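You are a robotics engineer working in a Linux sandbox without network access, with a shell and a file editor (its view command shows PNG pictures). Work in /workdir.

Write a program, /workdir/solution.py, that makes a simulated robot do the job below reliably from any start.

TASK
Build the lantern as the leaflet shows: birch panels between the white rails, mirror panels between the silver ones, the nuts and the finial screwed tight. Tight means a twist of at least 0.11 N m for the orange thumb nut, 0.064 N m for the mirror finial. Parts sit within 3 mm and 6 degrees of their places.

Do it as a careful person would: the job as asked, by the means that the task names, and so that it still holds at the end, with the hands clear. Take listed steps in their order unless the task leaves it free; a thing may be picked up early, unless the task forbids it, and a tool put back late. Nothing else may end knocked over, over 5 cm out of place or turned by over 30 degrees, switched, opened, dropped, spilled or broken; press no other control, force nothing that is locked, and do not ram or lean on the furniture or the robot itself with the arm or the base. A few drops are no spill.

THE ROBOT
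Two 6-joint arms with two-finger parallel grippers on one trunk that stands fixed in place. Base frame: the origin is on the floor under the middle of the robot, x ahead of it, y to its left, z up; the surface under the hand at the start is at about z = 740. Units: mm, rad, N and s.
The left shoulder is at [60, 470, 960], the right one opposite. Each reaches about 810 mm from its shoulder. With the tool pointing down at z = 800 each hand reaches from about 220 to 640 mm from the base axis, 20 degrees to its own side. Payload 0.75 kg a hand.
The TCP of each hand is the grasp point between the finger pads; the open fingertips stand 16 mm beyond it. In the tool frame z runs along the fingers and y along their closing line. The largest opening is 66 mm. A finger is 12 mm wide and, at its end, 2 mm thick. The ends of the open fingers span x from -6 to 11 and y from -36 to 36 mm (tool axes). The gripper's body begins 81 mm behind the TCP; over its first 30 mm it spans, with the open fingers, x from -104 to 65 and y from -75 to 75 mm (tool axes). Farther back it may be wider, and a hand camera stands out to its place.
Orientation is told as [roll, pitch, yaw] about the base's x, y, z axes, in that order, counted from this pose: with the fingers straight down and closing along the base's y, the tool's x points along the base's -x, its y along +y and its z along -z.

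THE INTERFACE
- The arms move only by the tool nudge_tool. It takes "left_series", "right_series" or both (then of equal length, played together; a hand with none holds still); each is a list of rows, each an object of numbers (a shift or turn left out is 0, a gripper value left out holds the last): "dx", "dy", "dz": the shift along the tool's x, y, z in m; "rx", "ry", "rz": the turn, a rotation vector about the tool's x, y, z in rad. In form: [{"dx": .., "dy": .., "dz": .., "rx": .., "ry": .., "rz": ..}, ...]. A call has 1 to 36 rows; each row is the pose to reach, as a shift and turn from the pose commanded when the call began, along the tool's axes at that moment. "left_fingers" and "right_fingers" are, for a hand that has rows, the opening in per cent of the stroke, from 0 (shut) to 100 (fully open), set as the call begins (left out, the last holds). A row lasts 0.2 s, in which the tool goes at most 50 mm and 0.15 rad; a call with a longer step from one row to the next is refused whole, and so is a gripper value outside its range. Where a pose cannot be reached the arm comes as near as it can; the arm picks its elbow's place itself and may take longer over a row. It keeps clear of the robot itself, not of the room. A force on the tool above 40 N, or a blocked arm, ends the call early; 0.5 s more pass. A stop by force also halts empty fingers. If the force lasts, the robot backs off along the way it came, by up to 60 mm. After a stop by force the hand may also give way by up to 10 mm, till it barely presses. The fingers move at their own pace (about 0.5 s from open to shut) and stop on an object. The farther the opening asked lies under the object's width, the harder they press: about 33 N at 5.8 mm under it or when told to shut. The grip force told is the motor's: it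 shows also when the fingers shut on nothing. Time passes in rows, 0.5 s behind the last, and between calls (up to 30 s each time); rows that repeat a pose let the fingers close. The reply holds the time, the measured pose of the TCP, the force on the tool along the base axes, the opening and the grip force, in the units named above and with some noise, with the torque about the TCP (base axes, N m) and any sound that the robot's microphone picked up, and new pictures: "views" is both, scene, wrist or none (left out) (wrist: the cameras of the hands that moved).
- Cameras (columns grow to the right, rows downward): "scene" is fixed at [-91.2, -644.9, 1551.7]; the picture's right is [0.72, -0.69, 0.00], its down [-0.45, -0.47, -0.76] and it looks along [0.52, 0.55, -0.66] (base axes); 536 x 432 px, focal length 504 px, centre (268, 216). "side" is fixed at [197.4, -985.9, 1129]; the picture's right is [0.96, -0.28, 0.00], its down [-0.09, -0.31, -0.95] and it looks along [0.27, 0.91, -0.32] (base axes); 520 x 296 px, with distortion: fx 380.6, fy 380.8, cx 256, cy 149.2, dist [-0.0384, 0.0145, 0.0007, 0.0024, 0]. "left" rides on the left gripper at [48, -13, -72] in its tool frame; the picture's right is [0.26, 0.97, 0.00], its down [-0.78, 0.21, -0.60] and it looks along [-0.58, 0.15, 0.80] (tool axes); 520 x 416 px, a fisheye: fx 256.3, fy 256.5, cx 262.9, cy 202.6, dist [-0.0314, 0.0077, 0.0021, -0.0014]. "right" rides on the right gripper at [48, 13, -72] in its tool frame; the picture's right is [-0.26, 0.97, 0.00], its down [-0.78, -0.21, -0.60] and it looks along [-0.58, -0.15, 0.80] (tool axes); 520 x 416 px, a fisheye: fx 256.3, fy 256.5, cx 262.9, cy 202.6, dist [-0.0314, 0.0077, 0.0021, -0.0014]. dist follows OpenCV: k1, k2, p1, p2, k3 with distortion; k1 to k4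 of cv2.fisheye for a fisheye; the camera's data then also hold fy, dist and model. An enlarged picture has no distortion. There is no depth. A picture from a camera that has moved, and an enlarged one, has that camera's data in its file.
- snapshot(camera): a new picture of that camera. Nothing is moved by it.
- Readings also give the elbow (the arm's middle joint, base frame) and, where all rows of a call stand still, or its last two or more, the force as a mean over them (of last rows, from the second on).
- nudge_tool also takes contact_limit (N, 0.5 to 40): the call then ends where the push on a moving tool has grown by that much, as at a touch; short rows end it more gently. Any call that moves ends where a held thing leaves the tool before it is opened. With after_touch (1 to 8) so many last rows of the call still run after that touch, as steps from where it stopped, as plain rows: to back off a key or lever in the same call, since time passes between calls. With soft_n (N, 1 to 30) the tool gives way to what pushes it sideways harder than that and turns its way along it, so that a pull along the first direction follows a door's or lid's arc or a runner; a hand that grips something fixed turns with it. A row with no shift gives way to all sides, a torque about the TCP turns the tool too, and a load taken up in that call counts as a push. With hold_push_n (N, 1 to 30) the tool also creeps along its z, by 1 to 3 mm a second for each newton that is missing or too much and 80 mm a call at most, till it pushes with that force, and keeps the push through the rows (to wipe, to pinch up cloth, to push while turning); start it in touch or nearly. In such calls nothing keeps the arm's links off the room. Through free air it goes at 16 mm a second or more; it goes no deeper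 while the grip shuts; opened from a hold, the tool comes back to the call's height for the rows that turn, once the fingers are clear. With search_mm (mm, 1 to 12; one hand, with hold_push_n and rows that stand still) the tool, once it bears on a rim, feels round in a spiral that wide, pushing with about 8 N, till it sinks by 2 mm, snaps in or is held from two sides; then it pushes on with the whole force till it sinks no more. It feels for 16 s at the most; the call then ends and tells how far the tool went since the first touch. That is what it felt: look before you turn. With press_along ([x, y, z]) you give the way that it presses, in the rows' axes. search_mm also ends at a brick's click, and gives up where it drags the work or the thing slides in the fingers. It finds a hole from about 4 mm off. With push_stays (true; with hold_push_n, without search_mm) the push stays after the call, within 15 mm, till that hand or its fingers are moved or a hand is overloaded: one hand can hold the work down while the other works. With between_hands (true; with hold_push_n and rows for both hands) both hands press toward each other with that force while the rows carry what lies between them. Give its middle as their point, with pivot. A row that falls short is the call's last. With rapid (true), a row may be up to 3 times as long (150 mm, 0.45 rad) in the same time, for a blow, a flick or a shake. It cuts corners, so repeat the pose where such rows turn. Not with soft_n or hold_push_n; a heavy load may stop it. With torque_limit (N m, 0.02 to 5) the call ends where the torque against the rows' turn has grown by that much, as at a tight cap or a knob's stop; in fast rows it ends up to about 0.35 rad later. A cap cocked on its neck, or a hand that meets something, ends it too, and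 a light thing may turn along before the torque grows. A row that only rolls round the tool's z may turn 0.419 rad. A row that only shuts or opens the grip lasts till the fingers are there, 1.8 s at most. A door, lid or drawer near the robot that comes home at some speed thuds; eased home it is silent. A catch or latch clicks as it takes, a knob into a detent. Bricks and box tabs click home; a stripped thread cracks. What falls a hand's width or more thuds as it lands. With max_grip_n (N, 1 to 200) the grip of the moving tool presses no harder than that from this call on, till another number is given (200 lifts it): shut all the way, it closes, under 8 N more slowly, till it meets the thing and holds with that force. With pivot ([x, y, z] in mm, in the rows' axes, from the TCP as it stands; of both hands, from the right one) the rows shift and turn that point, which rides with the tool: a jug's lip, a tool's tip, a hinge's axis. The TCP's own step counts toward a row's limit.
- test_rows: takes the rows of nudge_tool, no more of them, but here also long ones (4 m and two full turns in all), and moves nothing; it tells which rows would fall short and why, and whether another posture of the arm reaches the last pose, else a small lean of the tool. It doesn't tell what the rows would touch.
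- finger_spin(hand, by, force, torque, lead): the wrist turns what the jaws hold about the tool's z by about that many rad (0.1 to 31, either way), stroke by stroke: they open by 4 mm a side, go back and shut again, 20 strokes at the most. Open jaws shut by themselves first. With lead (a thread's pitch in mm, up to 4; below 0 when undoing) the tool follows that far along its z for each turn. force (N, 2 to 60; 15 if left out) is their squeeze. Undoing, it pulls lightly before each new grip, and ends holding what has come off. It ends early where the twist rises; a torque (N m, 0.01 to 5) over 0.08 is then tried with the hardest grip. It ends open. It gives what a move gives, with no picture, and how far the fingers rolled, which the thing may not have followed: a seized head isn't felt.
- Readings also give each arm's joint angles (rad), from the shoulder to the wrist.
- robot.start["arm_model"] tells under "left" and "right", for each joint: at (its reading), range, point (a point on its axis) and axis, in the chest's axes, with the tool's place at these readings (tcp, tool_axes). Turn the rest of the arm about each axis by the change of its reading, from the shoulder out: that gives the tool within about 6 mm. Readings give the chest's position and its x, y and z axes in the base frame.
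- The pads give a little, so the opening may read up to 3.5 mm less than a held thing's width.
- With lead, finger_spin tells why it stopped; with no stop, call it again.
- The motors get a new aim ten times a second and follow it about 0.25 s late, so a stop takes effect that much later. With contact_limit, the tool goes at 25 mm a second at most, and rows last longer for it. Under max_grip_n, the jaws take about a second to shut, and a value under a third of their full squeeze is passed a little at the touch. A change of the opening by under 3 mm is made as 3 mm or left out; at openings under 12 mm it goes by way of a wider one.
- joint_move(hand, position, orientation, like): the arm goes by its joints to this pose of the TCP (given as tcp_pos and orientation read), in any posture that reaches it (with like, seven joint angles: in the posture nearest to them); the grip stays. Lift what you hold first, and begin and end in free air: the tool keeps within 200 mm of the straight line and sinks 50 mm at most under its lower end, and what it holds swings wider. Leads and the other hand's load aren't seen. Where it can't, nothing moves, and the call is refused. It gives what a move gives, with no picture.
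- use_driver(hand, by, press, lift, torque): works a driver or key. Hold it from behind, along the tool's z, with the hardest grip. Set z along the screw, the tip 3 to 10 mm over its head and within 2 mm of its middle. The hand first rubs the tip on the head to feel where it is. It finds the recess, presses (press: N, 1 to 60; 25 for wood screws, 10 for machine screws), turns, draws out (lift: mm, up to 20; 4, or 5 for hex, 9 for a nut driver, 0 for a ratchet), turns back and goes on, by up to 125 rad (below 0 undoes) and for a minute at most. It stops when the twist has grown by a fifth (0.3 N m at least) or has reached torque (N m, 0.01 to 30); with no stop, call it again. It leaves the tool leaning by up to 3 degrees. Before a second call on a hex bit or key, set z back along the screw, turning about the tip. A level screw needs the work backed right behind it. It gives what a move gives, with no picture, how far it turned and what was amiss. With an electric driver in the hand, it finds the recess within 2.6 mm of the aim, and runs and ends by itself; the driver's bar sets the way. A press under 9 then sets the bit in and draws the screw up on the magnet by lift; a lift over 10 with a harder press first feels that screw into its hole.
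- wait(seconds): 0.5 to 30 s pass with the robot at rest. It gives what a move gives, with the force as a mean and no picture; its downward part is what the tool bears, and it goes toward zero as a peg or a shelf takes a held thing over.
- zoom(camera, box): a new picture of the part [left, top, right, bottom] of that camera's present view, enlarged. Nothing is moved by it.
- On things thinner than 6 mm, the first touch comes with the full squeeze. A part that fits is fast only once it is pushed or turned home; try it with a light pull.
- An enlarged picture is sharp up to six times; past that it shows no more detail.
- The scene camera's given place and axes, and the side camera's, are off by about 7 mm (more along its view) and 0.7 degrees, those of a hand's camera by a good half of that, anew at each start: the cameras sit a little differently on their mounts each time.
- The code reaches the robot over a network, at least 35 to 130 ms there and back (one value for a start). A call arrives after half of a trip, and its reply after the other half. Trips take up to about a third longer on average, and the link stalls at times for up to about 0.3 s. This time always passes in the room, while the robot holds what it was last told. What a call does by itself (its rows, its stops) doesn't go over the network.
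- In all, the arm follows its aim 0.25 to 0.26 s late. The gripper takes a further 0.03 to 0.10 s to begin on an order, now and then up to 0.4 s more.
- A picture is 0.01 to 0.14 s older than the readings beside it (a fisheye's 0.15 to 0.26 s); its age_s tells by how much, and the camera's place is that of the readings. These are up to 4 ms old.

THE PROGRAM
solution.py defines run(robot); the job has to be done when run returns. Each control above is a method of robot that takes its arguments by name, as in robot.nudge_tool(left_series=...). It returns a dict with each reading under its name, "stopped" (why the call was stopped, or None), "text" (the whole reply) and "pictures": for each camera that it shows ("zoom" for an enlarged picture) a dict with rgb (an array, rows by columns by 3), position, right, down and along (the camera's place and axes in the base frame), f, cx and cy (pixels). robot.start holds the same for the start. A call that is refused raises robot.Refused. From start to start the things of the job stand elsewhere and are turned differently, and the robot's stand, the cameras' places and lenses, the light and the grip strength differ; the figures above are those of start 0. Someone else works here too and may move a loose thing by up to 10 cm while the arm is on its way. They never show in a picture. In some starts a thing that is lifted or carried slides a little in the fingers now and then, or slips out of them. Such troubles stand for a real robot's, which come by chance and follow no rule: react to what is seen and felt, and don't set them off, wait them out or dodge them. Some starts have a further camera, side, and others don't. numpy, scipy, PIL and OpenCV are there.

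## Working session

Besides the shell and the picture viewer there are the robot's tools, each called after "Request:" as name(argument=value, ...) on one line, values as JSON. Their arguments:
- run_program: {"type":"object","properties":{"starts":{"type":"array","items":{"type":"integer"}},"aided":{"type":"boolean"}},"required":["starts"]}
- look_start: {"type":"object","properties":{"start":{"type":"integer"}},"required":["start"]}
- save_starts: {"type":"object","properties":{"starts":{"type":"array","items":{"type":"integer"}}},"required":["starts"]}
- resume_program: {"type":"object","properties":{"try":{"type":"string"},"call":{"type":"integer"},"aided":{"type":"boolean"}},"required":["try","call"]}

Start 0 reads:
t: 0.0
left_tcp_pos: [368.3, 196.3, 1018.6]
left_orientation: [0.012, 0.011, -0.004]
left_force: [0.9, -1.0, 0.5]
left_wrist_torque: [0.0, 0.0, 0.0]
left_gripper_width: 66.0
left_finger_force: 0.1
left_joint angles: [0.726, 0.195, 0.0, 1.457, -0.002, 1.506, 0.723]
left_elbow: [147.1, 391.9, 1242.9]
right_tcp_pos: [394.8, -130.8, 965.3]
right_orientation: [-0.01, 0.014, 0.003]
right_force: [-0.4, 0.6, -0.5]
right_wrist_torque: [0.01, 0.0, 0.04]
right_gripper_width: 66.0
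right_finger_force: 0.1
right_joint angles: [0.791, 0.445, 0.0, 1.26, 0.002, 1.454, 0.787]
right_elbow: [188.9, -339.9, 1205.1]
chest position: [-0.1, 0.0, 959.9]
chest axes: [[1.0, 0.0, 0.0], [0.0, 1.0, 0.0], [0.0, 0.0, 1.0]]
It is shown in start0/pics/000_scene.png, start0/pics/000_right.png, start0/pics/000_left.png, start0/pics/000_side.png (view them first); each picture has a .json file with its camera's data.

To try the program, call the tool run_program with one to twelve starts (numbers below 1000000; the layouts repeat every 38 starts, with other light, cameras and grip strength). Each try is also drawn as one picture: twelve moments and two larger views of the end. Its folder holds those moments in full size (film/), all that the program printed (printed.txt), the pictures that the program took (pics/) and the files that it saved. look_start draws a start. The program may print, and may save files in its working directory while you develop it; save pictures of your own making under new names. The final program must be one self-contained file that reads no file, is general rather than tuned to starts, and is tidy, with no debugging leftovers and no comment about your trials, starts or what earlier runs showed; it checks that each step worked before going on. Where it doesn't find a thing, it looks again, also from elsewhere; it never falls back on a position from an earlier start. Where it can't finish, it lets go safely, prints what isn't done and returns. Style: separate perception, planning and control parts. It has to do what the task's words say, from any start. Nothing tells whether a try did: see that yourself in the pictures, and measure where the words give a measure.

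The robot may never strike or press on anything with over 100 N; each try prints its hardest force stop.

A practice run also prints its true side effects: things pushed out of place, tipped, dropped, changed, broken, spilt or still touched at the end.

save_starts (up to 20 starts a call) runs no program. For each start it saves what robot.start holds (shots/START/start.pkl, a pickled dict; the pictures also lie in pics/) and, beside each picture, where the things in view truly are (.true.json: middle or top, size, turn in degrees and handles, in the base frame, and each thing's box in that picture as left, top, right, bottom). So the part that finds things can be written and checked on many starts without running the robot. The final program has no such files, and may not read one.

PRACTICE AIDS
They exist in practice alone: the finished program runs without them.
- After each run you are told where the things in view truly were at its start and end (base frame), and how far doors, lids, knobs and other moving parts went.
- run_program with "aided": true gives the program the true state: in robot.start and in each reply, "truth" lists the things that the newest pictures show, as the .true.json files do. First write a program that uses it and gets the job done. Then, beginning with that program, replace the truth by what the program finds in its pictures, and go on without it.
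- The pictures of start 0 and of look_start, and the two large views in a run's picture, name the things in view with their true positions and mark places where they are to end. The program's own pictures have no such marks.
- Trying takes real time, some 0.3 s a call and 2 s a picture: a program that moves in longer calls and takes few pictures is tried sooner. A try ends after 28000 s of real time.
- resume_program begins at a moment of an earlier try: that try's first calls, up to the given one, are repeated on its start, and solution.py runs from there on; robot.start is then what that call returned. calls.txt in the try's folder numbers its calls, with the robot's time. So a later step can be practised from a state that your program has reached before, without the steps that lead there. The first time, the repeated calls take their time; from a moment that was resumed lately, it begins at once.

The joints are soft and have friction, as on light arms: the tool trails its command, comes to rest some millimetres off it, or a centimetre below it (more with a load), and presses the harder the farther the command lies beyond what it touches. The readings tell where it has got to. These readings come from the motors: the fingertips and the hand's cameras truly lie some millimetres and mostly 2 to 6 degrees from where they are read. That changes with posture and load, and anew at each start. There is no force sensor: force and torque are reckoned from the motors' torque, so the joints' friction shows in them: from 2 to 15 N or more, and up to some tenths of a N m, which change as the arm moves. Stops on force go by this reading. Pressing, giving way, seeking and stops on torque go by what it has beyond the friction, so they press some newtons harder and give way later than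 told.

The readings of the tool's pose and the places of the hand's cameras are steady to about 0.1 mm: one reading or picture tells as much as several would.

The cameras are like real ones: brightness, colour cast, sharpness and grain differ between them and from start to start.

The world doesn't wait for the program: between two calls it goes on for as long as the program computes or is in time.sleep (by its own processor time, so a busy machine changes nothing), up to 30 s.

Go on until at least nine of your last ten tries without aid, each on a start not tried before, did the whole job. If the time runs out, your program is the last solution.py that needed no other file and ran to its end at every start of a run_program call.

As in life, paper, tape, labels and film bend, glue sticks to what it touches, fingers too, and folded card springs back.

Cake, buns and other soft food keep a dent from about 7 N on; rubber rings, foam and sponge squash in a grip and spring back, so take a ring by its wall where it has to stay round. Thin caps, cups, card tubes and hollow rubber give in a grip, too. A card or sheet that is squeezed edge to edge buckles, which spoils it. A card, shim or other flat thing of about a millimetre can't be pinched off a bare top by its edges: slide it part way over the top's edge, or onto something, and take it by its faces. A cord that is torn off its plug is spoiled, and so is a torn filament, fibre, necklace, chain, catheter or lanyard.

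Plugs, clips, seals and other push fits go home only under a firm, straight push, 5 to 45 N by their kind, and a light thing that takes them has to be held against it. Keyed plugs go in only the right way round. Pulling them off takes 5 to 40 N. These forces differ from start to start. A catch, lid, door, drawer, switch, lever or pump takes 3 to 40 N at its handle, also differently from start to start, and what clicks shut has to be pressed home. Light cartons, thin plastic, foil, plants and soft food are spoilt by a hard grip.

```bash
cd /workdir; ls -laR . | head -50; for f in start0/pics/*.json; do echo $f; cat $f; echo; done; nproc; free -g; python3 -c "import cv2, scipy, numpy; print(cv2.__version__, scipy.__version__, numpy.__version__)"; pip list 2>/dev/null
```

```text
.:
total 16
drwxr-xr-x  4 agent agent 4096 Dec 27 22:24 .
drwxr-xr-x 22 root  root  4096 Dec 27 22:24 ..
drwxr-xr-x  2 agent agent 4096 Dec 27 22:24 pics
drwxr-xr-x  3 agent agent 4096 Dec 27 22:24 start0

./pics:
total 8
drwxr-xr-x 2 agent agent 4096 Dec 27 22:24 .
drwxr-xr-x 4 agent agent 4096 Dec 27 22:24 ..

./start0:
total 12
drwxr-xr-x 3 agent agent 4096 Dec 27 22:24 .
drwxr-xr-x 4 agent agent 4096 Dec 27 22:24 ..
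drwxr-xr-x 2 agent agent 4096 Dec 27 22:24 pics

./start0/pics:
total 1304
drwxr-xr-x 2 agent agent   4096 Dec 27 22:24 .
drwxr-xr-x 3 agent agent   4096 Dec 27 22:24 ..
-rw-r--r-- 1 agent agent    272 Jan  1  1970 000_left.json
-rw-r--r-- 1 agent agent 314051 Jan  1  1970 000_left.png
-rw-r--r-- 1 agent agent    275 Jan  1  1970 000_right.json
-rw-r--r-- 1 agent agent 354790 Jan  1  1970 000_right.png
-rw-r--r-- 1 agent agent    196 Jan  1  1970 000_scene.json
-rw-r--r-- 1 agent agent 387623 Jan  1  1970 000_scene.png
-rw-r--r-- 1 agent agent    274 Jan  1  1970 000_side.json
-rw-r--r-- 1 agent agent 246622 Jan  1  1970 000_side.png
start0/pics/000_left.json
{"position": [320.4, 183.1, 1091.2], "right": [-0.254, 0.9671, 0.0147], "down": [0.7827, 0.1966, 0.5907], "along": [0.5683, 0.1615, -0.8068], "f": 256.3, "cx": 262.9, "cy": 202.6, "fy": 256.5, "dist": [-0.0314, 0.0077, 0.0021, -0.0014], "model": "fisheye", "age_s": 0.181}
start0/pics/000_right.json
{"position": [347.0, -117.5, 1038.0], "right": [0.2513, 0.9678, -0.0135], "down": [0.7846, -0.1955, 0.5885], "along": [0.5668, -0.1585, -0.8084], "f": 256.3, "cx": 262.9, "cy": 202.6, "fy": 256.5, "dist": [-0.0314, 0.0077, 0.0021, -0.0014], "model": "fisheye", "age_s": 0.22}
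start0/pics/000_scene.json
{"position": [-91.2, -644.9, 1551.7], "right": [0.7235, -0.6903, 0.0], "down": [-0.4526, -0.4744, -0.7551], "along": [0.5212, 0.5463, -0.6557], "f": 504.1, "cx": 268.0, "cy": 216.0, "age_s": 0.07}
start0/pics/000_side.json
{"position": [197.4, -985.9, 1129.0], "right": [0.9594, -0.2822, 0.0], "down": [-0.091, -0.3093, -0.9466], "along": [0.2671, 0.9081, -0.3224], "f": 380.6, "cx": 256.0, "cy": 149.2, "fy": 380.8, "dist": [-0.0384, 0.0145, 0.0007, 0.0024, 0], "model": "radial", "age_s": 0.087}
2
               total        used        free      shared  buff/cache   available
Mem:               3           0           3           0           0           3
Swap:              0           0           0
4.12.0 1.16.1 2.3.5
```

View /workdir/start0/pics/000_scene.png

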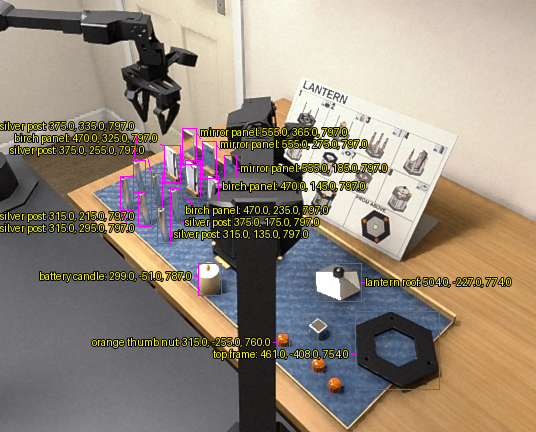

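View /workdir/start0/pics/000_right.png

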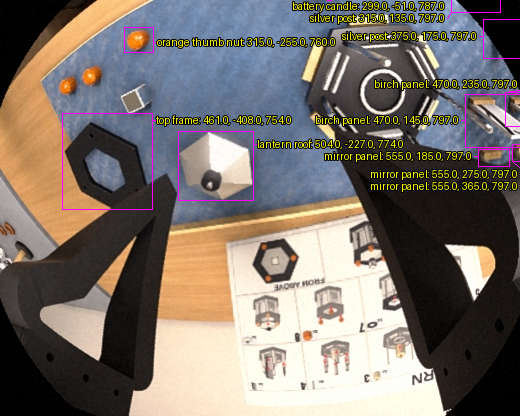

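View /workdir/start0/pics/000_left.png

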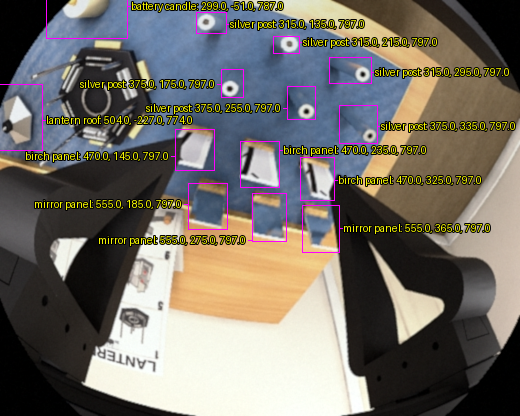

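View /workdir/start0/pics/000_side.png

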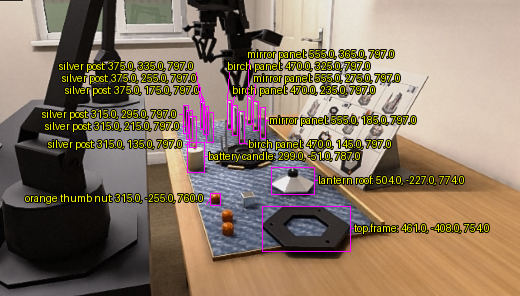

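Request:
save_starts(starts=[0,1,2,3,4,5,6,7,8,9,10,11,12,13,14,15,16,17,18,19])

```text
shots/0: start.pkl, pics/000_scene.true.json, pics/000_right.true.json, pics/000_left.true.json, pics/000_side.true.json
shots/1: start.pkl, pics/000_scene.true.json, pics/000_right.true.json, pics/000_left.true.json, pics/000_side.true.json
shots/2: start.pkl, pics/000_scene.true.json, pics/000_right.true.json, pics/000_left.true.json, pics/000_side.true.json
shots/3: start.pkl, pics/000_scene.true.json, pics/000_right.true.json, pics/000_left.true.json, pics/000_side.true.json
shots/4: start.pkl, pics/000_scene.true.json, pics/000_right.true.json, pics/000_left.true.json, pics/000_side.true.json
shots/5: start.pkl, pics/000_scene.true.json, pics/000_right.true.json, pics/000_left.true.json, pics/000_side.true.json
shots/6: start.pkl, pics/000_scene.true.json, pics/000_right.true.json, pics/000_left.true.json, pics/000_side.true.json
shots/7: start.pkl, pics/000_scene.true.json, pics/000_right.true.json, pics/000_left.true.json, pics/000_side.true.json
shots/8: start.pkl, pics/000_scene.true.json, pics/000_right.true.json, pics/000_left.true.json, pics/000_side.true.json
shots/9: start.pkl, pics/000_scene.true.json, pics/000_right.true.json, pics/000_left.true.json, pics/000_side.true.json
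shots/10: start.pkl, pics/000_scene.true.json, pics/000_right.true.json, pics/000_left.true.json, pics/000_side.true.json
shots/11: start.pkl, pics/000_scene.true.json, pics/000_right.true.json, pics/000_left.true.json, pics/000_side.true.json
shots/12: start.pkl, pics/000_scene.true.json, pics/000_right.true.json, pics/000_left.true.json, pics/000_side.true.json
shots/13: start.pkl, pics/000_scene.true.json, pics/000_right.true.json, pics/000_left.true.json, pics/000_side.true.json
shots/14: start.pkl, pics/000_scene.true.json, pics/000_right.true.json, pics/000_left.true.json, pics/000_side.true.json
shots/15: start.pkl, pics/000_scene.true.json, pics/000_right.true.json, pics/000_left.true.json, pics/000_side.true.json
shots/16: start.pkl, pics/000_scene.true.json, pics/000_right.true.json, pics/000_left.true.json, pics/000_side.true.json
shots/17: start.pkl, pics/000_scene.true.json, pics/000_right.true.json, pics/000_left.true.json, pics/000_side.true.json
shots/18: start.pkl, pics/000_scene.true.json, pics/000_right.true.json, pics/000_left.true.json, pics/000_side.true.json
shots/19: start.pkl, pics/000_scene.true.json, pics/000_right.true.json, pics/000_left.true.json, pics/000_side.true.json
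```

```bash
cd /workdir; ls -R shots | head -40; cat shots/0/pics/*scene.true.json; python3 -c "
import pickle
d=pickle.load(open('shots/0/start.pkl','rb'))
for k,v in d.items():
    if k=='pictures':
        for c,p in v.items(): print(c,{a:(b if a!='rgb' else b.shape) for a,b in p.items()})
    else: print(k,v)
"
```

```text
shots:
0
1
10
11
12
13
14
15
16
17
18
19
2
3
4
5
6
7
8
9

shots/0:
pics
start.pkl

shots/0/pics:
000_left.json
000_left.png
000_left.true.json
000_right.json
000_right.png
000_right.true.json
000_scene.json
000_scene.png
000_scene.true.json
000_side.json
000_side.png
000_side.true.json

{"time_s": 0.0, "things": [{"name": "battery candle", "centre": [299.0, -51.0, 787.0], "size": [44.0, 44.0, 74.0], "yaw": 45.0, "tilt": 0, "foot_top_z": [750.0, 824.0], "box": [198, 263, 221, 295]}, {"name": "silver post", "centre": [315.0, 135.0, 797.0], "size": [16.0, 16.0, 95.0], "yaw": -90.0, "tilt": 0, "foot_top_z": [750.0, 845.0], "box": [157, 207, 170, 243]}, {"name": "birch panel", "centre": [470.0, 145.0, 797.0], "size": [46.0, 5.0, 94.0], "yaw": -90.0, "tilt": 0, "foot_top_z": [750.0, 844.0], "box": [207, 175, 218, 199]}, {"name": "silver post", "centre": [315.0, 215.0, 797.0], "size": [16.0, 16.0, 95.0], "yaw": -90.0, "tilt": 0, "foot_top_z": [750.0, 845.0], "box": [138, 191, 151, 226]}, {"name": "mirror panel", "centre": [555.0, 185.0, 797.0], "size": [46.0, 5.0, 94.0], "yaw": -90.0, "tilt": 0, "foot_top_z": [750.0, 844.0], "box": [224, 155, 236, 177]}, {"name": "silver post", "centre": [315.0, 295.0, 797.0], "size": [16.0, 16.0, 95.0], "yaw": -90.0, "tilt": 0, "foot_top_z": [750.0, 845.0], "box": [120, 176, 133, 210]}, {"name": "birch panel", "centre": [470.0, 235.0, 797.0], "size": [46.0, 5.0, 94.0], "yaw": -90.0, "tilt": 0, "foot_top_z": [750.0, 844.0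], "box": [185, 160, 200, 197]}, {"name": "silver post", "centre": [375.0, 175.0, 797.0], "size": [16.0, 16.0, 95.0], "yaw": -90.0, "tilt": 0, "foot_top_z": [750.0, 845.0], "box": [170, 188, 181, 223]}, {"name": "mirror panel", "centre": [555.0, 275.0, 797.0], "size": [46.0, 5.0, 94.0], "yaw": -90.0, "tilt": 0, "foot_top_z": [750.0, 844.0], "box": [202, 141, 216, 178]}, {"name": "silver post", "centre": [375.0, 255.0, 797.0], "size": [16.0, 16.0, 95.0], "yaw": -90.0, "tilt": 0, "foot_top_z": [750.0, 845.0], "box": [151, 173, 162, 207]}, {"name": "birch panel", "centre": [470.0, 325.0, 797.0], "size": [46.0, 5.0, 94.0], "yaw": -90.0, "tilt": 0, "foot_top_z": [750.0, 844.0], "box": [164, 145, 180, 182]}, {"name": "silver post", "centre": [375.0, 335.0, 797.0], "size": [16.0, 16.0, 95.0], "yaw": -90.0, "tilt": 0, "foot_top_z": [750.0, 845.0], "box": [133, 160, 145, 192]}, {"name": "mirror panel", "centre": [555.0, 365.0, 797.0], "size": [46.0, 5.0, 94.0], "yaw": -90.0, "tilt": 0, "foot_top_z": [750.0, 844.0], "box": [182, 128, 196, 164]}, {"name": "top frame", "centre": [461.0, -408.0, 754.0], "size": [166.0, 146.0, 9.0], "yaw": 102.0, "tilt": 0, "foot_top_z": [750.0, 759.0], "box": [355, 311, 439, 389]}, {"name": "lantern roof", "centre": [504.0, -227.0, 774.0], "size": [104.0, 90.0, 49.0], "yaw": -132.0, "tilt": 0, "foot_top_z": [750.0, 799.0], "box": [315, 263, 361, 301]}, {"name": "orange thumb nut", "centre": [315.0, -255.0, 760.0], "size": [21.0, 21.0, 21.0], "yaw": -90.0, "tilt": 0, "foot_top_z": [750.0, 771.0], "box": [277, 333, 289, 347]}]}stopped None
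text t: 0.0
left_tcp_pos: [368.3, 196.3, 1018.6]
left_orientation: [0.012, 0.011, -0.004]
left_force: [0.9, -1.0, 0.5]
left_wrist_torque: [0.0, 0.0, 0.0]
left_gripper_width: 66.0
left_finger_force: 0.1
left_joint angles: [0.726, 0.195, 0.0, 1.457, -0.002, 1.506, 0.723]
left_elbow: [147.1, 391.9, 1242.9]
right_tcp_pos: [394.8, -130.8, 965.3]
right_orientation: [-0.01, 0.014, 0.003]
right_force: [-0.4, 0.6, -0.5]
right_wrist_torque: [0.01, 0.0, 0.04]
right_gripper_width: 66.0
right_finger_force: 0.1
right_joint angles: [0.791, 0.445, 0.0, 1.26, 0.002, 1.454, 0.787]
right_elbow: [188.9, -339.9, 1205.1]
chest position: [-0.1, 0.0, 959.9]
chest axes: [[1.0, 0.0, 0.0], [0.0, 1.0, 0.0], [0.0, 0.0, 1.0]]
t 0.0
left_tcp_pos [368.3, 196.3, 1018.6]
left_orientation [0.012, 0.011, -0.004]
left_force [0.9, -1.0, 0.5]
left_wrist_torque [0.0, 0.0, 0.0]
left_gripper_width 66.0
left_finger_force 0.1
left_joint angles [0.726, 0.195, 0.0, 1.457, -0.002, 1.506, 0.723]
left_elbow [147.1, 391.9, 1242.9]
right_tcp_pos [394.8, -130.8, 965.3]
right_orientation [-0.01, 0.014, 0.003]
right_force [-0.4, 0.6, -0.5]
right_wrist_torque [0.01, 0.0, 0.04]
right_gripper_width 66.0
right_finger_force 0.1
right_joint angles [0.791, 0.445, 0.0, 1.26, 0.002, 1.454, 0.787]
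right_elbow [188.9, -339.9, 1205.1]
chest position [-0.1, 0.0, 959.9]
chest axes [[1.0, 0.0, 0.0], [0.0, 1.0, 0.0], [0.0, 0.0, 1.0]]
scene {'position': array([ -91.2, -644.9, 1551.7]), 'right': array([ 0.7235, -0.6903,  0.    ]), 'down': array([-0.4526, -0.4744, -0.7551]), 'along': array([ 0.5212,  0.5463, -0.6557]), 'f': 504.1, 'cx': 268.0, 'cy': 216.0, 'age_s': 0.07, 'rgb': (432, 536, 3)}
right {'position': array([ 347. , -117.5, 1038. ]), 'right': array([ 0.2513,  0.9678, -0.0135]), 'down': array([ 0.7846, -0.1955,  0.5885]), 'along': array([ 0.5668, -0.1585, -0.8084]), 'f': 256.3, 'cx': 262.9, 'cy': 202.6, 'fy': 256.5, 'dist': array([-0.0314,  0.0077,  0.0021, -0.0014]), 'model': 'fisheye', 'age_s': 0.22, 'rgb': (416, 520, 3)}
left {'position': array([ 320.4,  183.1, 1091.2]), 'right': array([-0.254 ,  0.9671,  0.0147]), 'down': array([0.7827, 0.1966, 0.5907]), 'along': array([ 0.5683,  0.1615, -0.8068]), 'f': 256.3, 'cx': 262.9, 'cy': 202.6, 'fy': 256.5, 'dist': array([-0.0314,  0.0077,  0.0021, -0.0014]), 'model': 'fisheye', 'age_s': 0.181, 'rgb': (416, 520, 3)}
side {'position': array([ 197.4, -985.9, 1129. ]), 'right': array([ 0.9594, -0.2822,  0.    ]), 'down': array([-0.091 , -0.3093, -0.9466]), 'along': array([ 0.2671,  0.9081, -0.3224]), 'f': 380.6, 'cx': 256.0, 'cy': 149.2, 'fy': 380.8, 'dist': array([-0.0384,  0.0145,  0.0007,  0.0024,  0.    ]), 'model': 'radial', 'age_s': 0.087, 'rgb': (296, 520, 3)}
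arm_model {'left': {'at': [0.72658, 0.19548, 0.0, 1.45648, -0.00087, 1.50604, 0.72292], 'range': [[-3.05433, 3.05433], [-1.81514, 1.22173], [0.0, 0.0], [0.03491, 3.10669], [-3.05433, 3.05433], [-1.8326, 2.19911], [-3.05433, 3.05433]], 'point': [[60.0, 470.0, -48.0], [60.0, 470.0, 0.0], [60.0, 470.0, 0.0], [147.2, 392.5, 282.7], [296.2, 260.0, 266.5], [370.7, 193.8, 258.3], [369.5, 195.0, 153.6]], 'axis': [[0.0, 0.0, -1.0], [0.6644, 0.7474, 0.0], [0.0, 0.0, 0.0], [0.6644, 0.7474, 0.0], [-0.7449, 0.6622, 0.0812], [0.6644, 0.7473, 0.0009], [0.0118, -0.0118, 0.9999]], 'slides': [False, False, False, False, False, False, False], 'tcp': [368.4, 196.2, 58.6], 'tool_axes': [[-0.9999, 0.0029, 0.0111], [0.0031, 0.9999, 0.0117], [-0.011, 0.0118, -0.9999]]}, 'right': {'at': [0.79116, 0.44488, 0.0, 1.26048, 0.00227, 1.45403, 0.78645], 'range': [[-3.05433, 3.05433], [-1.81514, 1.22173], [0.0, 0.0], [0.03491, 3.10669], [-3.05433, 3.05433], [-1.8326, 2.19911], [-3.05433, 3.05433]], 'point': [[60.0, -470.0, -48.1], [60.0, -470.0, 0.0], [60.0, -470.0, 0.0], [188.5, -340.0, 245.2], [327.9, -199.0, 218.4], [397.6, -128.5, 204.9], [396.1, -129.7, 100.2]], 'axis': [[0.0, 0.0, 1.0], [-0.7112, 0.703, 0.0], [0.0, 0.0, 0.0], [-0.7112, 0.703, 0.0], [0.6967, 0.7047, -0.1341], [-0.7109, 0.7033, 0.0023], [-0.0141, -0.011, -0.9998]], 'slides': [False, False, False, False, False, False, False], 'tcp': [394.8, -130.7, 5.2], 'tool_axes': [[-0.9999, -0.0036, 0.0134], [-0.0037, 0.9999, -0.0109], [-0.0133, -0.011, -0.9999]]}}
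```

```bash
cd /workdir; cat > solution.py <<'E'
import numpy as np
def run(robot):
    print([a for a in dir(robot) if not a.startswith('_')])
    import json
    print(json.dumps(robot.start.get('truth'),indent=0,default=str)[:6000])
    r=robot.zoom(camera='scene',box=[270,70,470,260])
    print(r['text'], {k:v for k,v in r['pictures']['zoom'].items() if k!='rgb'}, r['pictures']['zoom']['rgb'].shape)
    r=robot.zoom(camera='scene',box=[280,75,380,170])
    r=robot.zoom(camera='scene',box=[360,90,460,185])
    r=robot.zoom(camera='scene',box=[330,160,430,255])
    r=robot.zoom(camera='scene',box=[270,130,370,225])
    r=robot.zoom(camera='scene',box=[110,120,250,250])
    r=robot.zoom(camera='scene',box=[260,250,440,410])
    r=robot.zoom(camera='right',box=[290,10,470,160])
    print(r['text'], {k:v for k,v in r['pictures']['zoom'].items() if k!='rgb'}, r['pictures']['zoom']['rgb'].shape)
    r=robot.zoom(camera='right',box=[220,220,440,410])
    r=robot.zoom(camera='right',box=[50,20,260,210])
    r=robot.zoom(camera='left',box=[170,110,350,260])
    r=robot.zoom(camera='side',box=[160,90,320,200])
E
```

```text
(no output)
```

Request:
run_program(starts=[0], aided=true)

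```text
start 0: the program ran to its end; ended at 1 s after 12 calls; force stops 0; side effects: none; picture: runs/002_start0/film.png
truly, at the start (base frame, mm): battery candle middle [299.0, -51.0, 787.0], turned 45.0 degrees; silver post middle [315.0, 135.0, 797.0], turned -90.0 degrees; birch panel middle [470.0, 145.0, 797.0], turned -90.0 degrees; silver post middle [315.0, 215.0, 797.0], turned -90.0 degrees; mirror panel middle [555.0, 185.0, 797.0], turned -90.0 degrees; silver post middle [315.0, 295.0, 797.0], turned -90.0 degrees; birch panel middle [470.0, 235.0, 797.0], turned -90.0 degrees; silver post middle [375.0, 175.0, 797.0], turned -90.0 degrees; mirror panel middle [555.0, 275.0, 797.0], turned -90.0 degrees; silver post middle [375.0, 255.0, 797.0], turned -90.0 degrees; birch panel middle [470.0, 325.0, 797.0], turned -90.0 degrees; silver post middle [375.0, 335.0, 797.0], turned -90.0 degrees; mirror panel middle [555.0, 365.0, 797.0], turned -90.0 degrees; top frame middle [461.0, -408.0, 754.0], turned 102.0 degrees; lantern roof middle [504.0, -227.0, 774.0], turned -132.0 degrees; orange thumb nut middle [315.0, -255.0, 760.0], turned -90.0 degrees
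truly, at the end (base frame, mm): battery candle middle [299.0, -51.0, 787.0], turned 45.0 degrees; silver post middle [315.0, 135.0, 797.0], turned -90.0 degrees; birch panel middle [470.0, 145.0, 797.0], turned -90.0 degrees; silver post middle [315.0, 215.0, 797.0], turned -90.0 degrees; mirror panel middle [555.0, 185.0, 797.0], turned -90.0 degrees; silver post middle [315.0, 295.0, 797.0], turned -90.0 degrees; birch panel middle [470.0, 235.0, 797.0], turned -90.0 degrees; silver post middle [375.0, 175.0, 797.0], turned -90.0 degrees; mirror panel middle [555.0, 275.0, 797.0], turned -90.0 degrees; silver post middle [375.0, 255.0, 797.0], turned -90.0 degrees; birch panel middle [470.0, 325.0, 797.0], turned -90.0 degrees; silver post middle [375.0, 335.0, 797.0], turned -90.0 degrees; mirror panel middle [555.0, 365.0, 797.0], turned -90.0 degrees; top frame middle [461.0, -408.0, 754.0], turned 102.0 degrees; lantern roof middle [504.0, -227.0, 774.0], turned -132.0 degrees; orange thumb nut middle [315.0, -255.0, 760.0], turned -90.0 degrees
 [
315.0,
215.0,
797.0
],
"size": [
16.0,
16.0,
95.0
],
"yaw": -90.0,
"tilt": 0,
"foot_top_z": [
750.0,
845.0
]
},
{
"name": "mirror panel",
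"centre": [
555.0,
185.0,
797.0
],
"size": [
46.0,
5.0,
94.0
],
"yaw": -90.0,
"tilt": 0,
"foot_top_z": [
750.0,
844.0
]
},
{
"name": "silver post",
"centre": [
315.0,
295.0,
797.0
],
"size": [
16.0,
16.0,
95.0
],
"yaw": -90.0,
"tilt": 0,
"foot_top_z": [
750.0,
845.0
]
},
{
"name": "birch panel",
"centre": [
470.0,
235.0,
797.0
],
"size": [
46.0,
5.0,
94.0
],
"yaw": -90.0,
"tilt": 0,
"foot_top_z": [
750.0,
844.0
]
},
{
"name": "silver post",
"centre": [
375.0,
175.0,
797.0
],
"size": [
16.0,
16.0,
95.0
],
"yaw": -90.0,
"tilt": 0,
"foot_top_z": [
750.0,
845.0
]
},
{
"name": "mirror panel",
"centre": [
555.0,
275.0,
797.0
],
"size": [
46.0,
5.0,
94.0
],
"yaw": -90.0,
"tilt": 0,
"foot_top_z": [
750.0,
844.0
]
},
{
"name": "silver post",
"centre": [
375.0,
255.0,
797.0
],
"size": [
16.0,
16.0,
95.0
],
"yaw": -90.0,
"tilt": 0,
"foot_top_z": [
750.0,
845.0
]
},
{
"name": "birch panel",
"centre": [
470.0,
325.0,
797.0
],
"size": [
46.0,
5.0,
94.0
],
"yaw": -90.0,
"tilt": 0,
"foot_top_z": [
750.0,
844.0
]
},
{
"name": "silver post",
"centre": [
375.0,
335.0,
797.0
],
"size": [
16.0,
16.0,
95.0
],
"yaw": -90.0,
"tilt": 0,
"foot_top_z": [
750.0,
845.0
]
},
{
"name": "mirror panel",
"centre": [
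555.0,
365.0,
797.0
],
"size": [
46.0,
5.0,
94.0
],
"yaw": -90.0,
"tilt": 0,
"foot_top_z": [
750.0,
844.0
]
},
{
"name": "top frame",
"centre": [
461.0,
-408.0,
754.0
],
"size": [
166.0,
146.0,
9.0
],
"yaw": 102.0,
"tilt": 0,
"foot_top_z": [
750.0,
759.0
]
},
{
"name": "lantern roof",
"centre": [
504.0,
-227.0,
774.0
],
"size": [
104.0,
90.0,
49.0
],
"yaw": -132.0,
"tilt": 0,
"foot_top_z": [
750.0,
799.0
]
},
{
"name": "orange thumb nut",
"centre": [
315.0,
-255.0,
760.0
],
"size": [
21.0,
21.0,
21.0
],
"yaw": -90.0,
"tilt": 0,
"foot_top_z": [
750.0,
771.0
]
}
]
2.27 times; it has an f, cx and cy of its own {'position': array([ -91.2, -644.9, 1551.7]), 'right': array([ 0.7235, -0.6903,  0.    ]), 'down': array([-0.4526, -0.4744, -0.7551]), 'along': array([ 0.5212,  0.5463, -0.6557]), 'f': 1146.3, 'cx': 36.1, 'cy': 332.0, 'age_s': 0.073} (432, 536, 3)
1.00 times; it has an f, cx and cy of its own {'position': array([ 347.2, -117.3, 1037.9]), 'right': array([ 0.2513,  0.9679, -0.0114]), 'down': array([ 0.7836, -0.1965,  0.5894]), 'along': array([ 0.5682, -0.1571, -0.8077]), 'f': 255.3, 'cx': -27.6, 'cy': 547.2, 'age_s': 0.226} (520, 520, 3)
```

```bash
cd /workdir; ls -R runs | head -70; head -c 600 runs/002_start0/printed.txt; cat runs/002_start0/calls.txt; for f in runs/002_start0/pics/*zoom*.json; do cat $f | head -c 400; echo; done
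```

```text
runs:
002_start0

runs/002_start0:
calls.txt
film
film.png
pics
printed.txt
solution.py

runs/002_start0/film:
00_0s.png
01_0s.png
02_0s.png
03_0s.png
04_0s.png
05_0s.png
06_1s.png
07_1s.png
08_1s.png
09_1s.png
10_1s.png
11_1s.png

runs/002_start0/pics:
000_left.json
000_left.png
000_right.json
000_right.png
000_scene.json
000_scene.png
000_side.json
000_side.png
001_zoom.json
001_zoom.png
002_zoom.json
002_zoom.png
003_zoom.json
003_zoom.png
004_zoom.json
004_zoom.png
005_zoom.json
005_zoom.png
006_zoom.json
006_zoom.png
007_zoom.json
007_zoom.png
008_zoom.json
008_zoom.png
009_zoom.json
009_zoom.png
010_zoom.json
010_zoom.png
011_zoom.json
011_zoom.png
012_zoom.json
012_zoom.png
['Refused', 'start']
[
{
"name": "battery candle",
"centre": [
299.0,
-51.0,
787.0
],
"size": [
44.0,
44.0,
74.0
],
"yaw": 45.0,
"tilt": 0,
"foot_top_z": [
750.0,
824.0
]
},
{
"name": "silver post",
"centre": [
315.0,
135.0,
797.0
],
"size": [
16.0,
16.0,
95.0
],
"yaw": -90.0,
"tilt": 0,
"foot_top_z": [
750.0,
845.0
]
},
{
"name": "birch panel",
"centre": [
470.0,
145.0,
797.0
],
"size": [
46.0,
5.0,
94.0
],
"yaw": -90.0,
"tilt": 0,
"foot_top_z": [
750.0,
844.0
]
},
{
"name": "silver post",
"centre": [
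315.0,
215.0,
797.0
],
"size": [
16.0,
16.0,
95.0
],
"yaw": -90.0,
"tilt": 0,
"foot_top_z": 1 0.1 s zoom
2 0.1 s zoom
3 0.2 s zoom
4 0.2 s zoom
5 0.3 s zoom
6 0.3 s zoom
7 0.4 s zoom
8 0.4 s zoom
9 0.5 s zoom
10 0.6 s zoom
11 0.6 s zoom
12 0.7 s zoom
{"position": [-91.2, -644.9, 1551.7], "right": [0.7235, -0.6903, 0.0], "down": [-0.4526, -0.4744, -0.7551], "along": [0.5212, 0.5463, -0.6557], "f": 1146.3, "cx": 36.1, "cy": 332.0, "age_s": 0.073}
{"position": [-91.2, -644.9, 1551.7], "right": [0.7235, -0.6903, 0.0], "down": [-0.4526, -0.4744, -0.7551], "along": [0.5212, 0.5463, -0.6557], "f": 2292.5, "cx": -13.9, "cy": 641.2, "age_s": 0.057}
{"position": [-91.2, -644.9, 1551.7], "right": [0.7235, -0.6903, 0.0], "down": [-0.4526, -0.4744, -0.7551], "along": [0.5212, 0.5463, -0.6557], "f": 2292.5, "cx": -377.7, "cy": 573.0, "age_s": 0.107}
{"position": [-91.2, -644.9, 1551.7], "right": [0.7235, -0.6903, 0.0], "down": [-0.4526, -0.4744, -0.7551], "along": [0.5212, 0.5463, -0.6557], "f": 2292.5, "cx": -241.3, "cy": 254.7, "age_s": 0.1}
{"position": [-91.2, -644.9, 1551.7], "right": [0.7235, -0.6903, 0.0], "down": [-0.4526, -0.4744, -0.7551], "along": [0.5212, 0.5463, -0.6557], "f": 2292.5, "cx": 31.5, "cy": 391.1, "age_s": 0.093}
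{"position": [-91.2, -644.9, 1551.7], "right": [0.7235, -0.6903, 0.0], "down": [-0.4526, -0.4744, -0.7551], "along": [0.5212, 0.5463, -0.6557], "f": 1675.3, "cx": 560.4, "cy": 319.0, "age_s": 0.076}
{"position": [-91.2, -644.9, 1551.7], "right": [0.7235, -0.6903, 0.0], "down": [-0.4526, -0.4744, -0.7551], "along": [0.5212, 0.5463, -0.6557], "f": 1361.2, "cx": 46.6, "cy": -91.8, "age_s": 0.06}
{"position": [347.2, -117.3, 1037.9], "right": [0.2513, 0.9679, -0.0114], "down": [0.7836, -0.1965, 0.5894], "along": [0.5682, -0.1571, -0.8077], "f": 255.3, "cx": -27.6, "cy": 547.2, "age_s": 0.226}
{"position": [347.2, -117.3, 1037.9], "right": [0.2513, 0.9679, -0.0113], "down": [0.7836, -0.1966, 0.5895], "along": [0.5682, -0.157, -0.8077], "f": 352.0, "cx": 79.5, "cy": -9.9, "age_s": 0.219}
{"position": [347.2, -117.3, 1037.9], "right": [0.2513, 0.9679, -0.0113], "down": [0.7835, -0.1966, 0.5895], "along": [0.5682, -0.157, -0.8077], "f": 238.2, "cx": 510.5, "cy": 510.5, "age_s": 0.222}
{"position": [320.4, 183.1, 1091.2], "right": [-0.254, 0.9671, 0.0147], "down": [0.7827, 0.1966, 0.5906], "along": [0.5683, 0.1615, -0.8069], "f": 671.0, "cx": 269.1, "cy": 313.4, "age_s": 0.167}
{"position": [197.4, -985.9, 1129.0], "right": [0.9594, -0.2822, 0.0], "down": [-0.091, -0.3093, -0.9466], "along": [0.2671, 0.9081, -0.3224], "f": 1018.2, "cx": 303.4, "cy": 159.0, "age_s": 0.1}
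```

View /workdir/runs/002_start0/film.png

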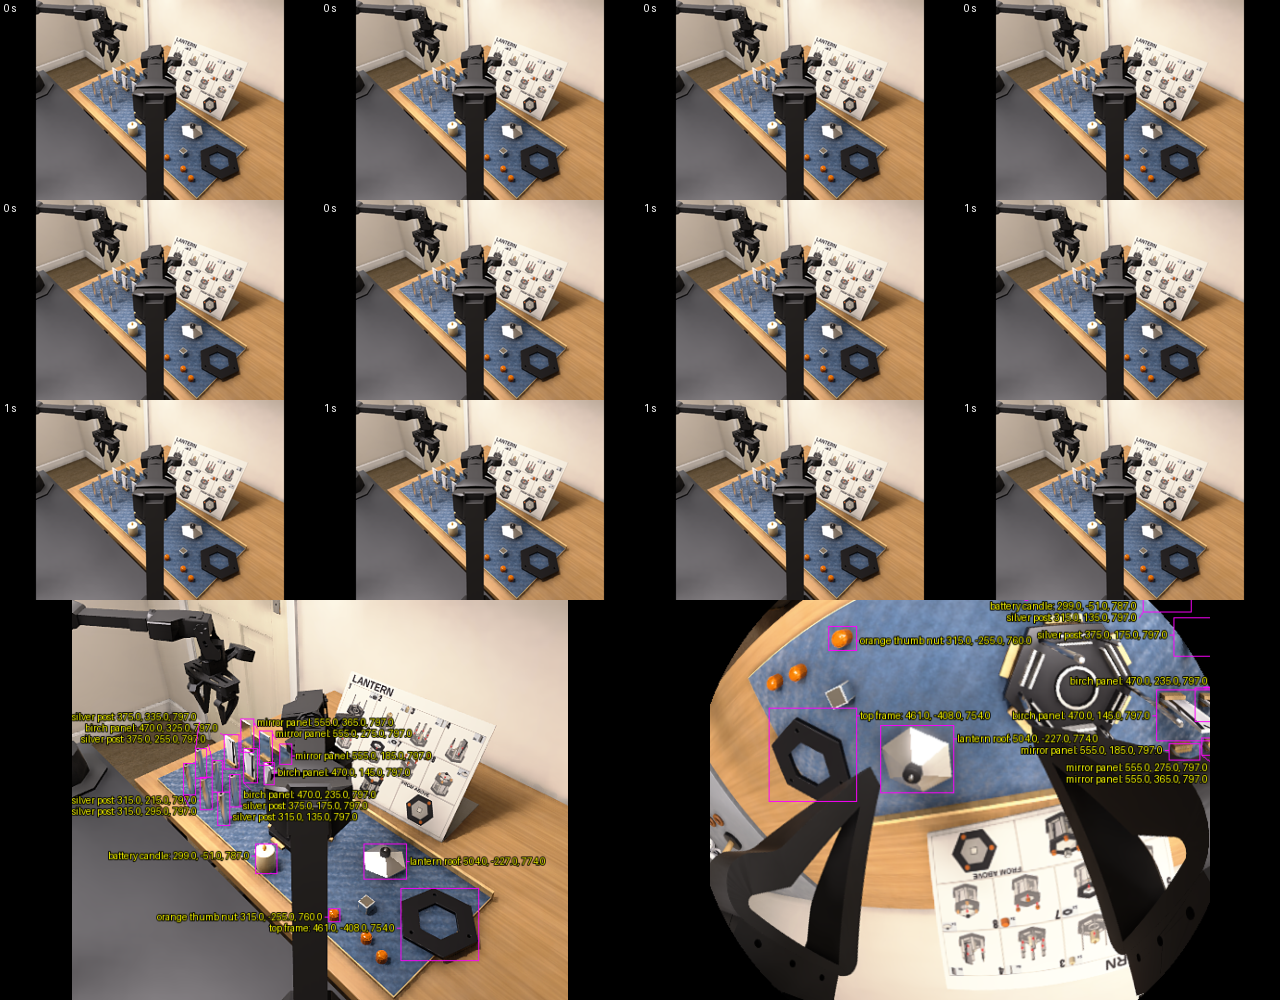

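```bash
cd /workdir; mkdir -p tmp; cat > mont.py <<'E'
import sys
from PIL import Image
def mont(files,out,cols=2,scale=1.0):
    ims=[Image.open(f).convert('RGB') if isinstance(f,str) else f for f in files]
    ims=[i.resize((int(i.width*scale),int(i.height*scale)),Image.LANCZOS) for i in ims]
    w=max(i.width for i in ims);h=max(i.height for i in ims)
    rows=(len(ims)+cols-1)//cols
    M=Image.new('RGB',(w*cols,h*rows))
    for k,i in enumerate(ims): M.paste(i,((k%cols)*w,(k//cols)*h))
    M.save(out)
if __name__=='__main__':
    mont(sys.argv[4:],sys.argv[1],int(sys.argv[2]),float(sys.argv[3]))
E
P=runs/002_start0/pics; python3 mont.py tmp/a.png 2 1.4 $P/002_zoom.png $P/003_zoom.png $P/005_zoom.png $P/004_zoom.png;  python3 mont.py tmp/b.png 3 1 $P/006_zoom.png $P/007_zoom.png $P/008_zoom.png $P/010_zoom.png $P/011_zoom.png $P/012_zoom.png
```

```text
(no output)
```

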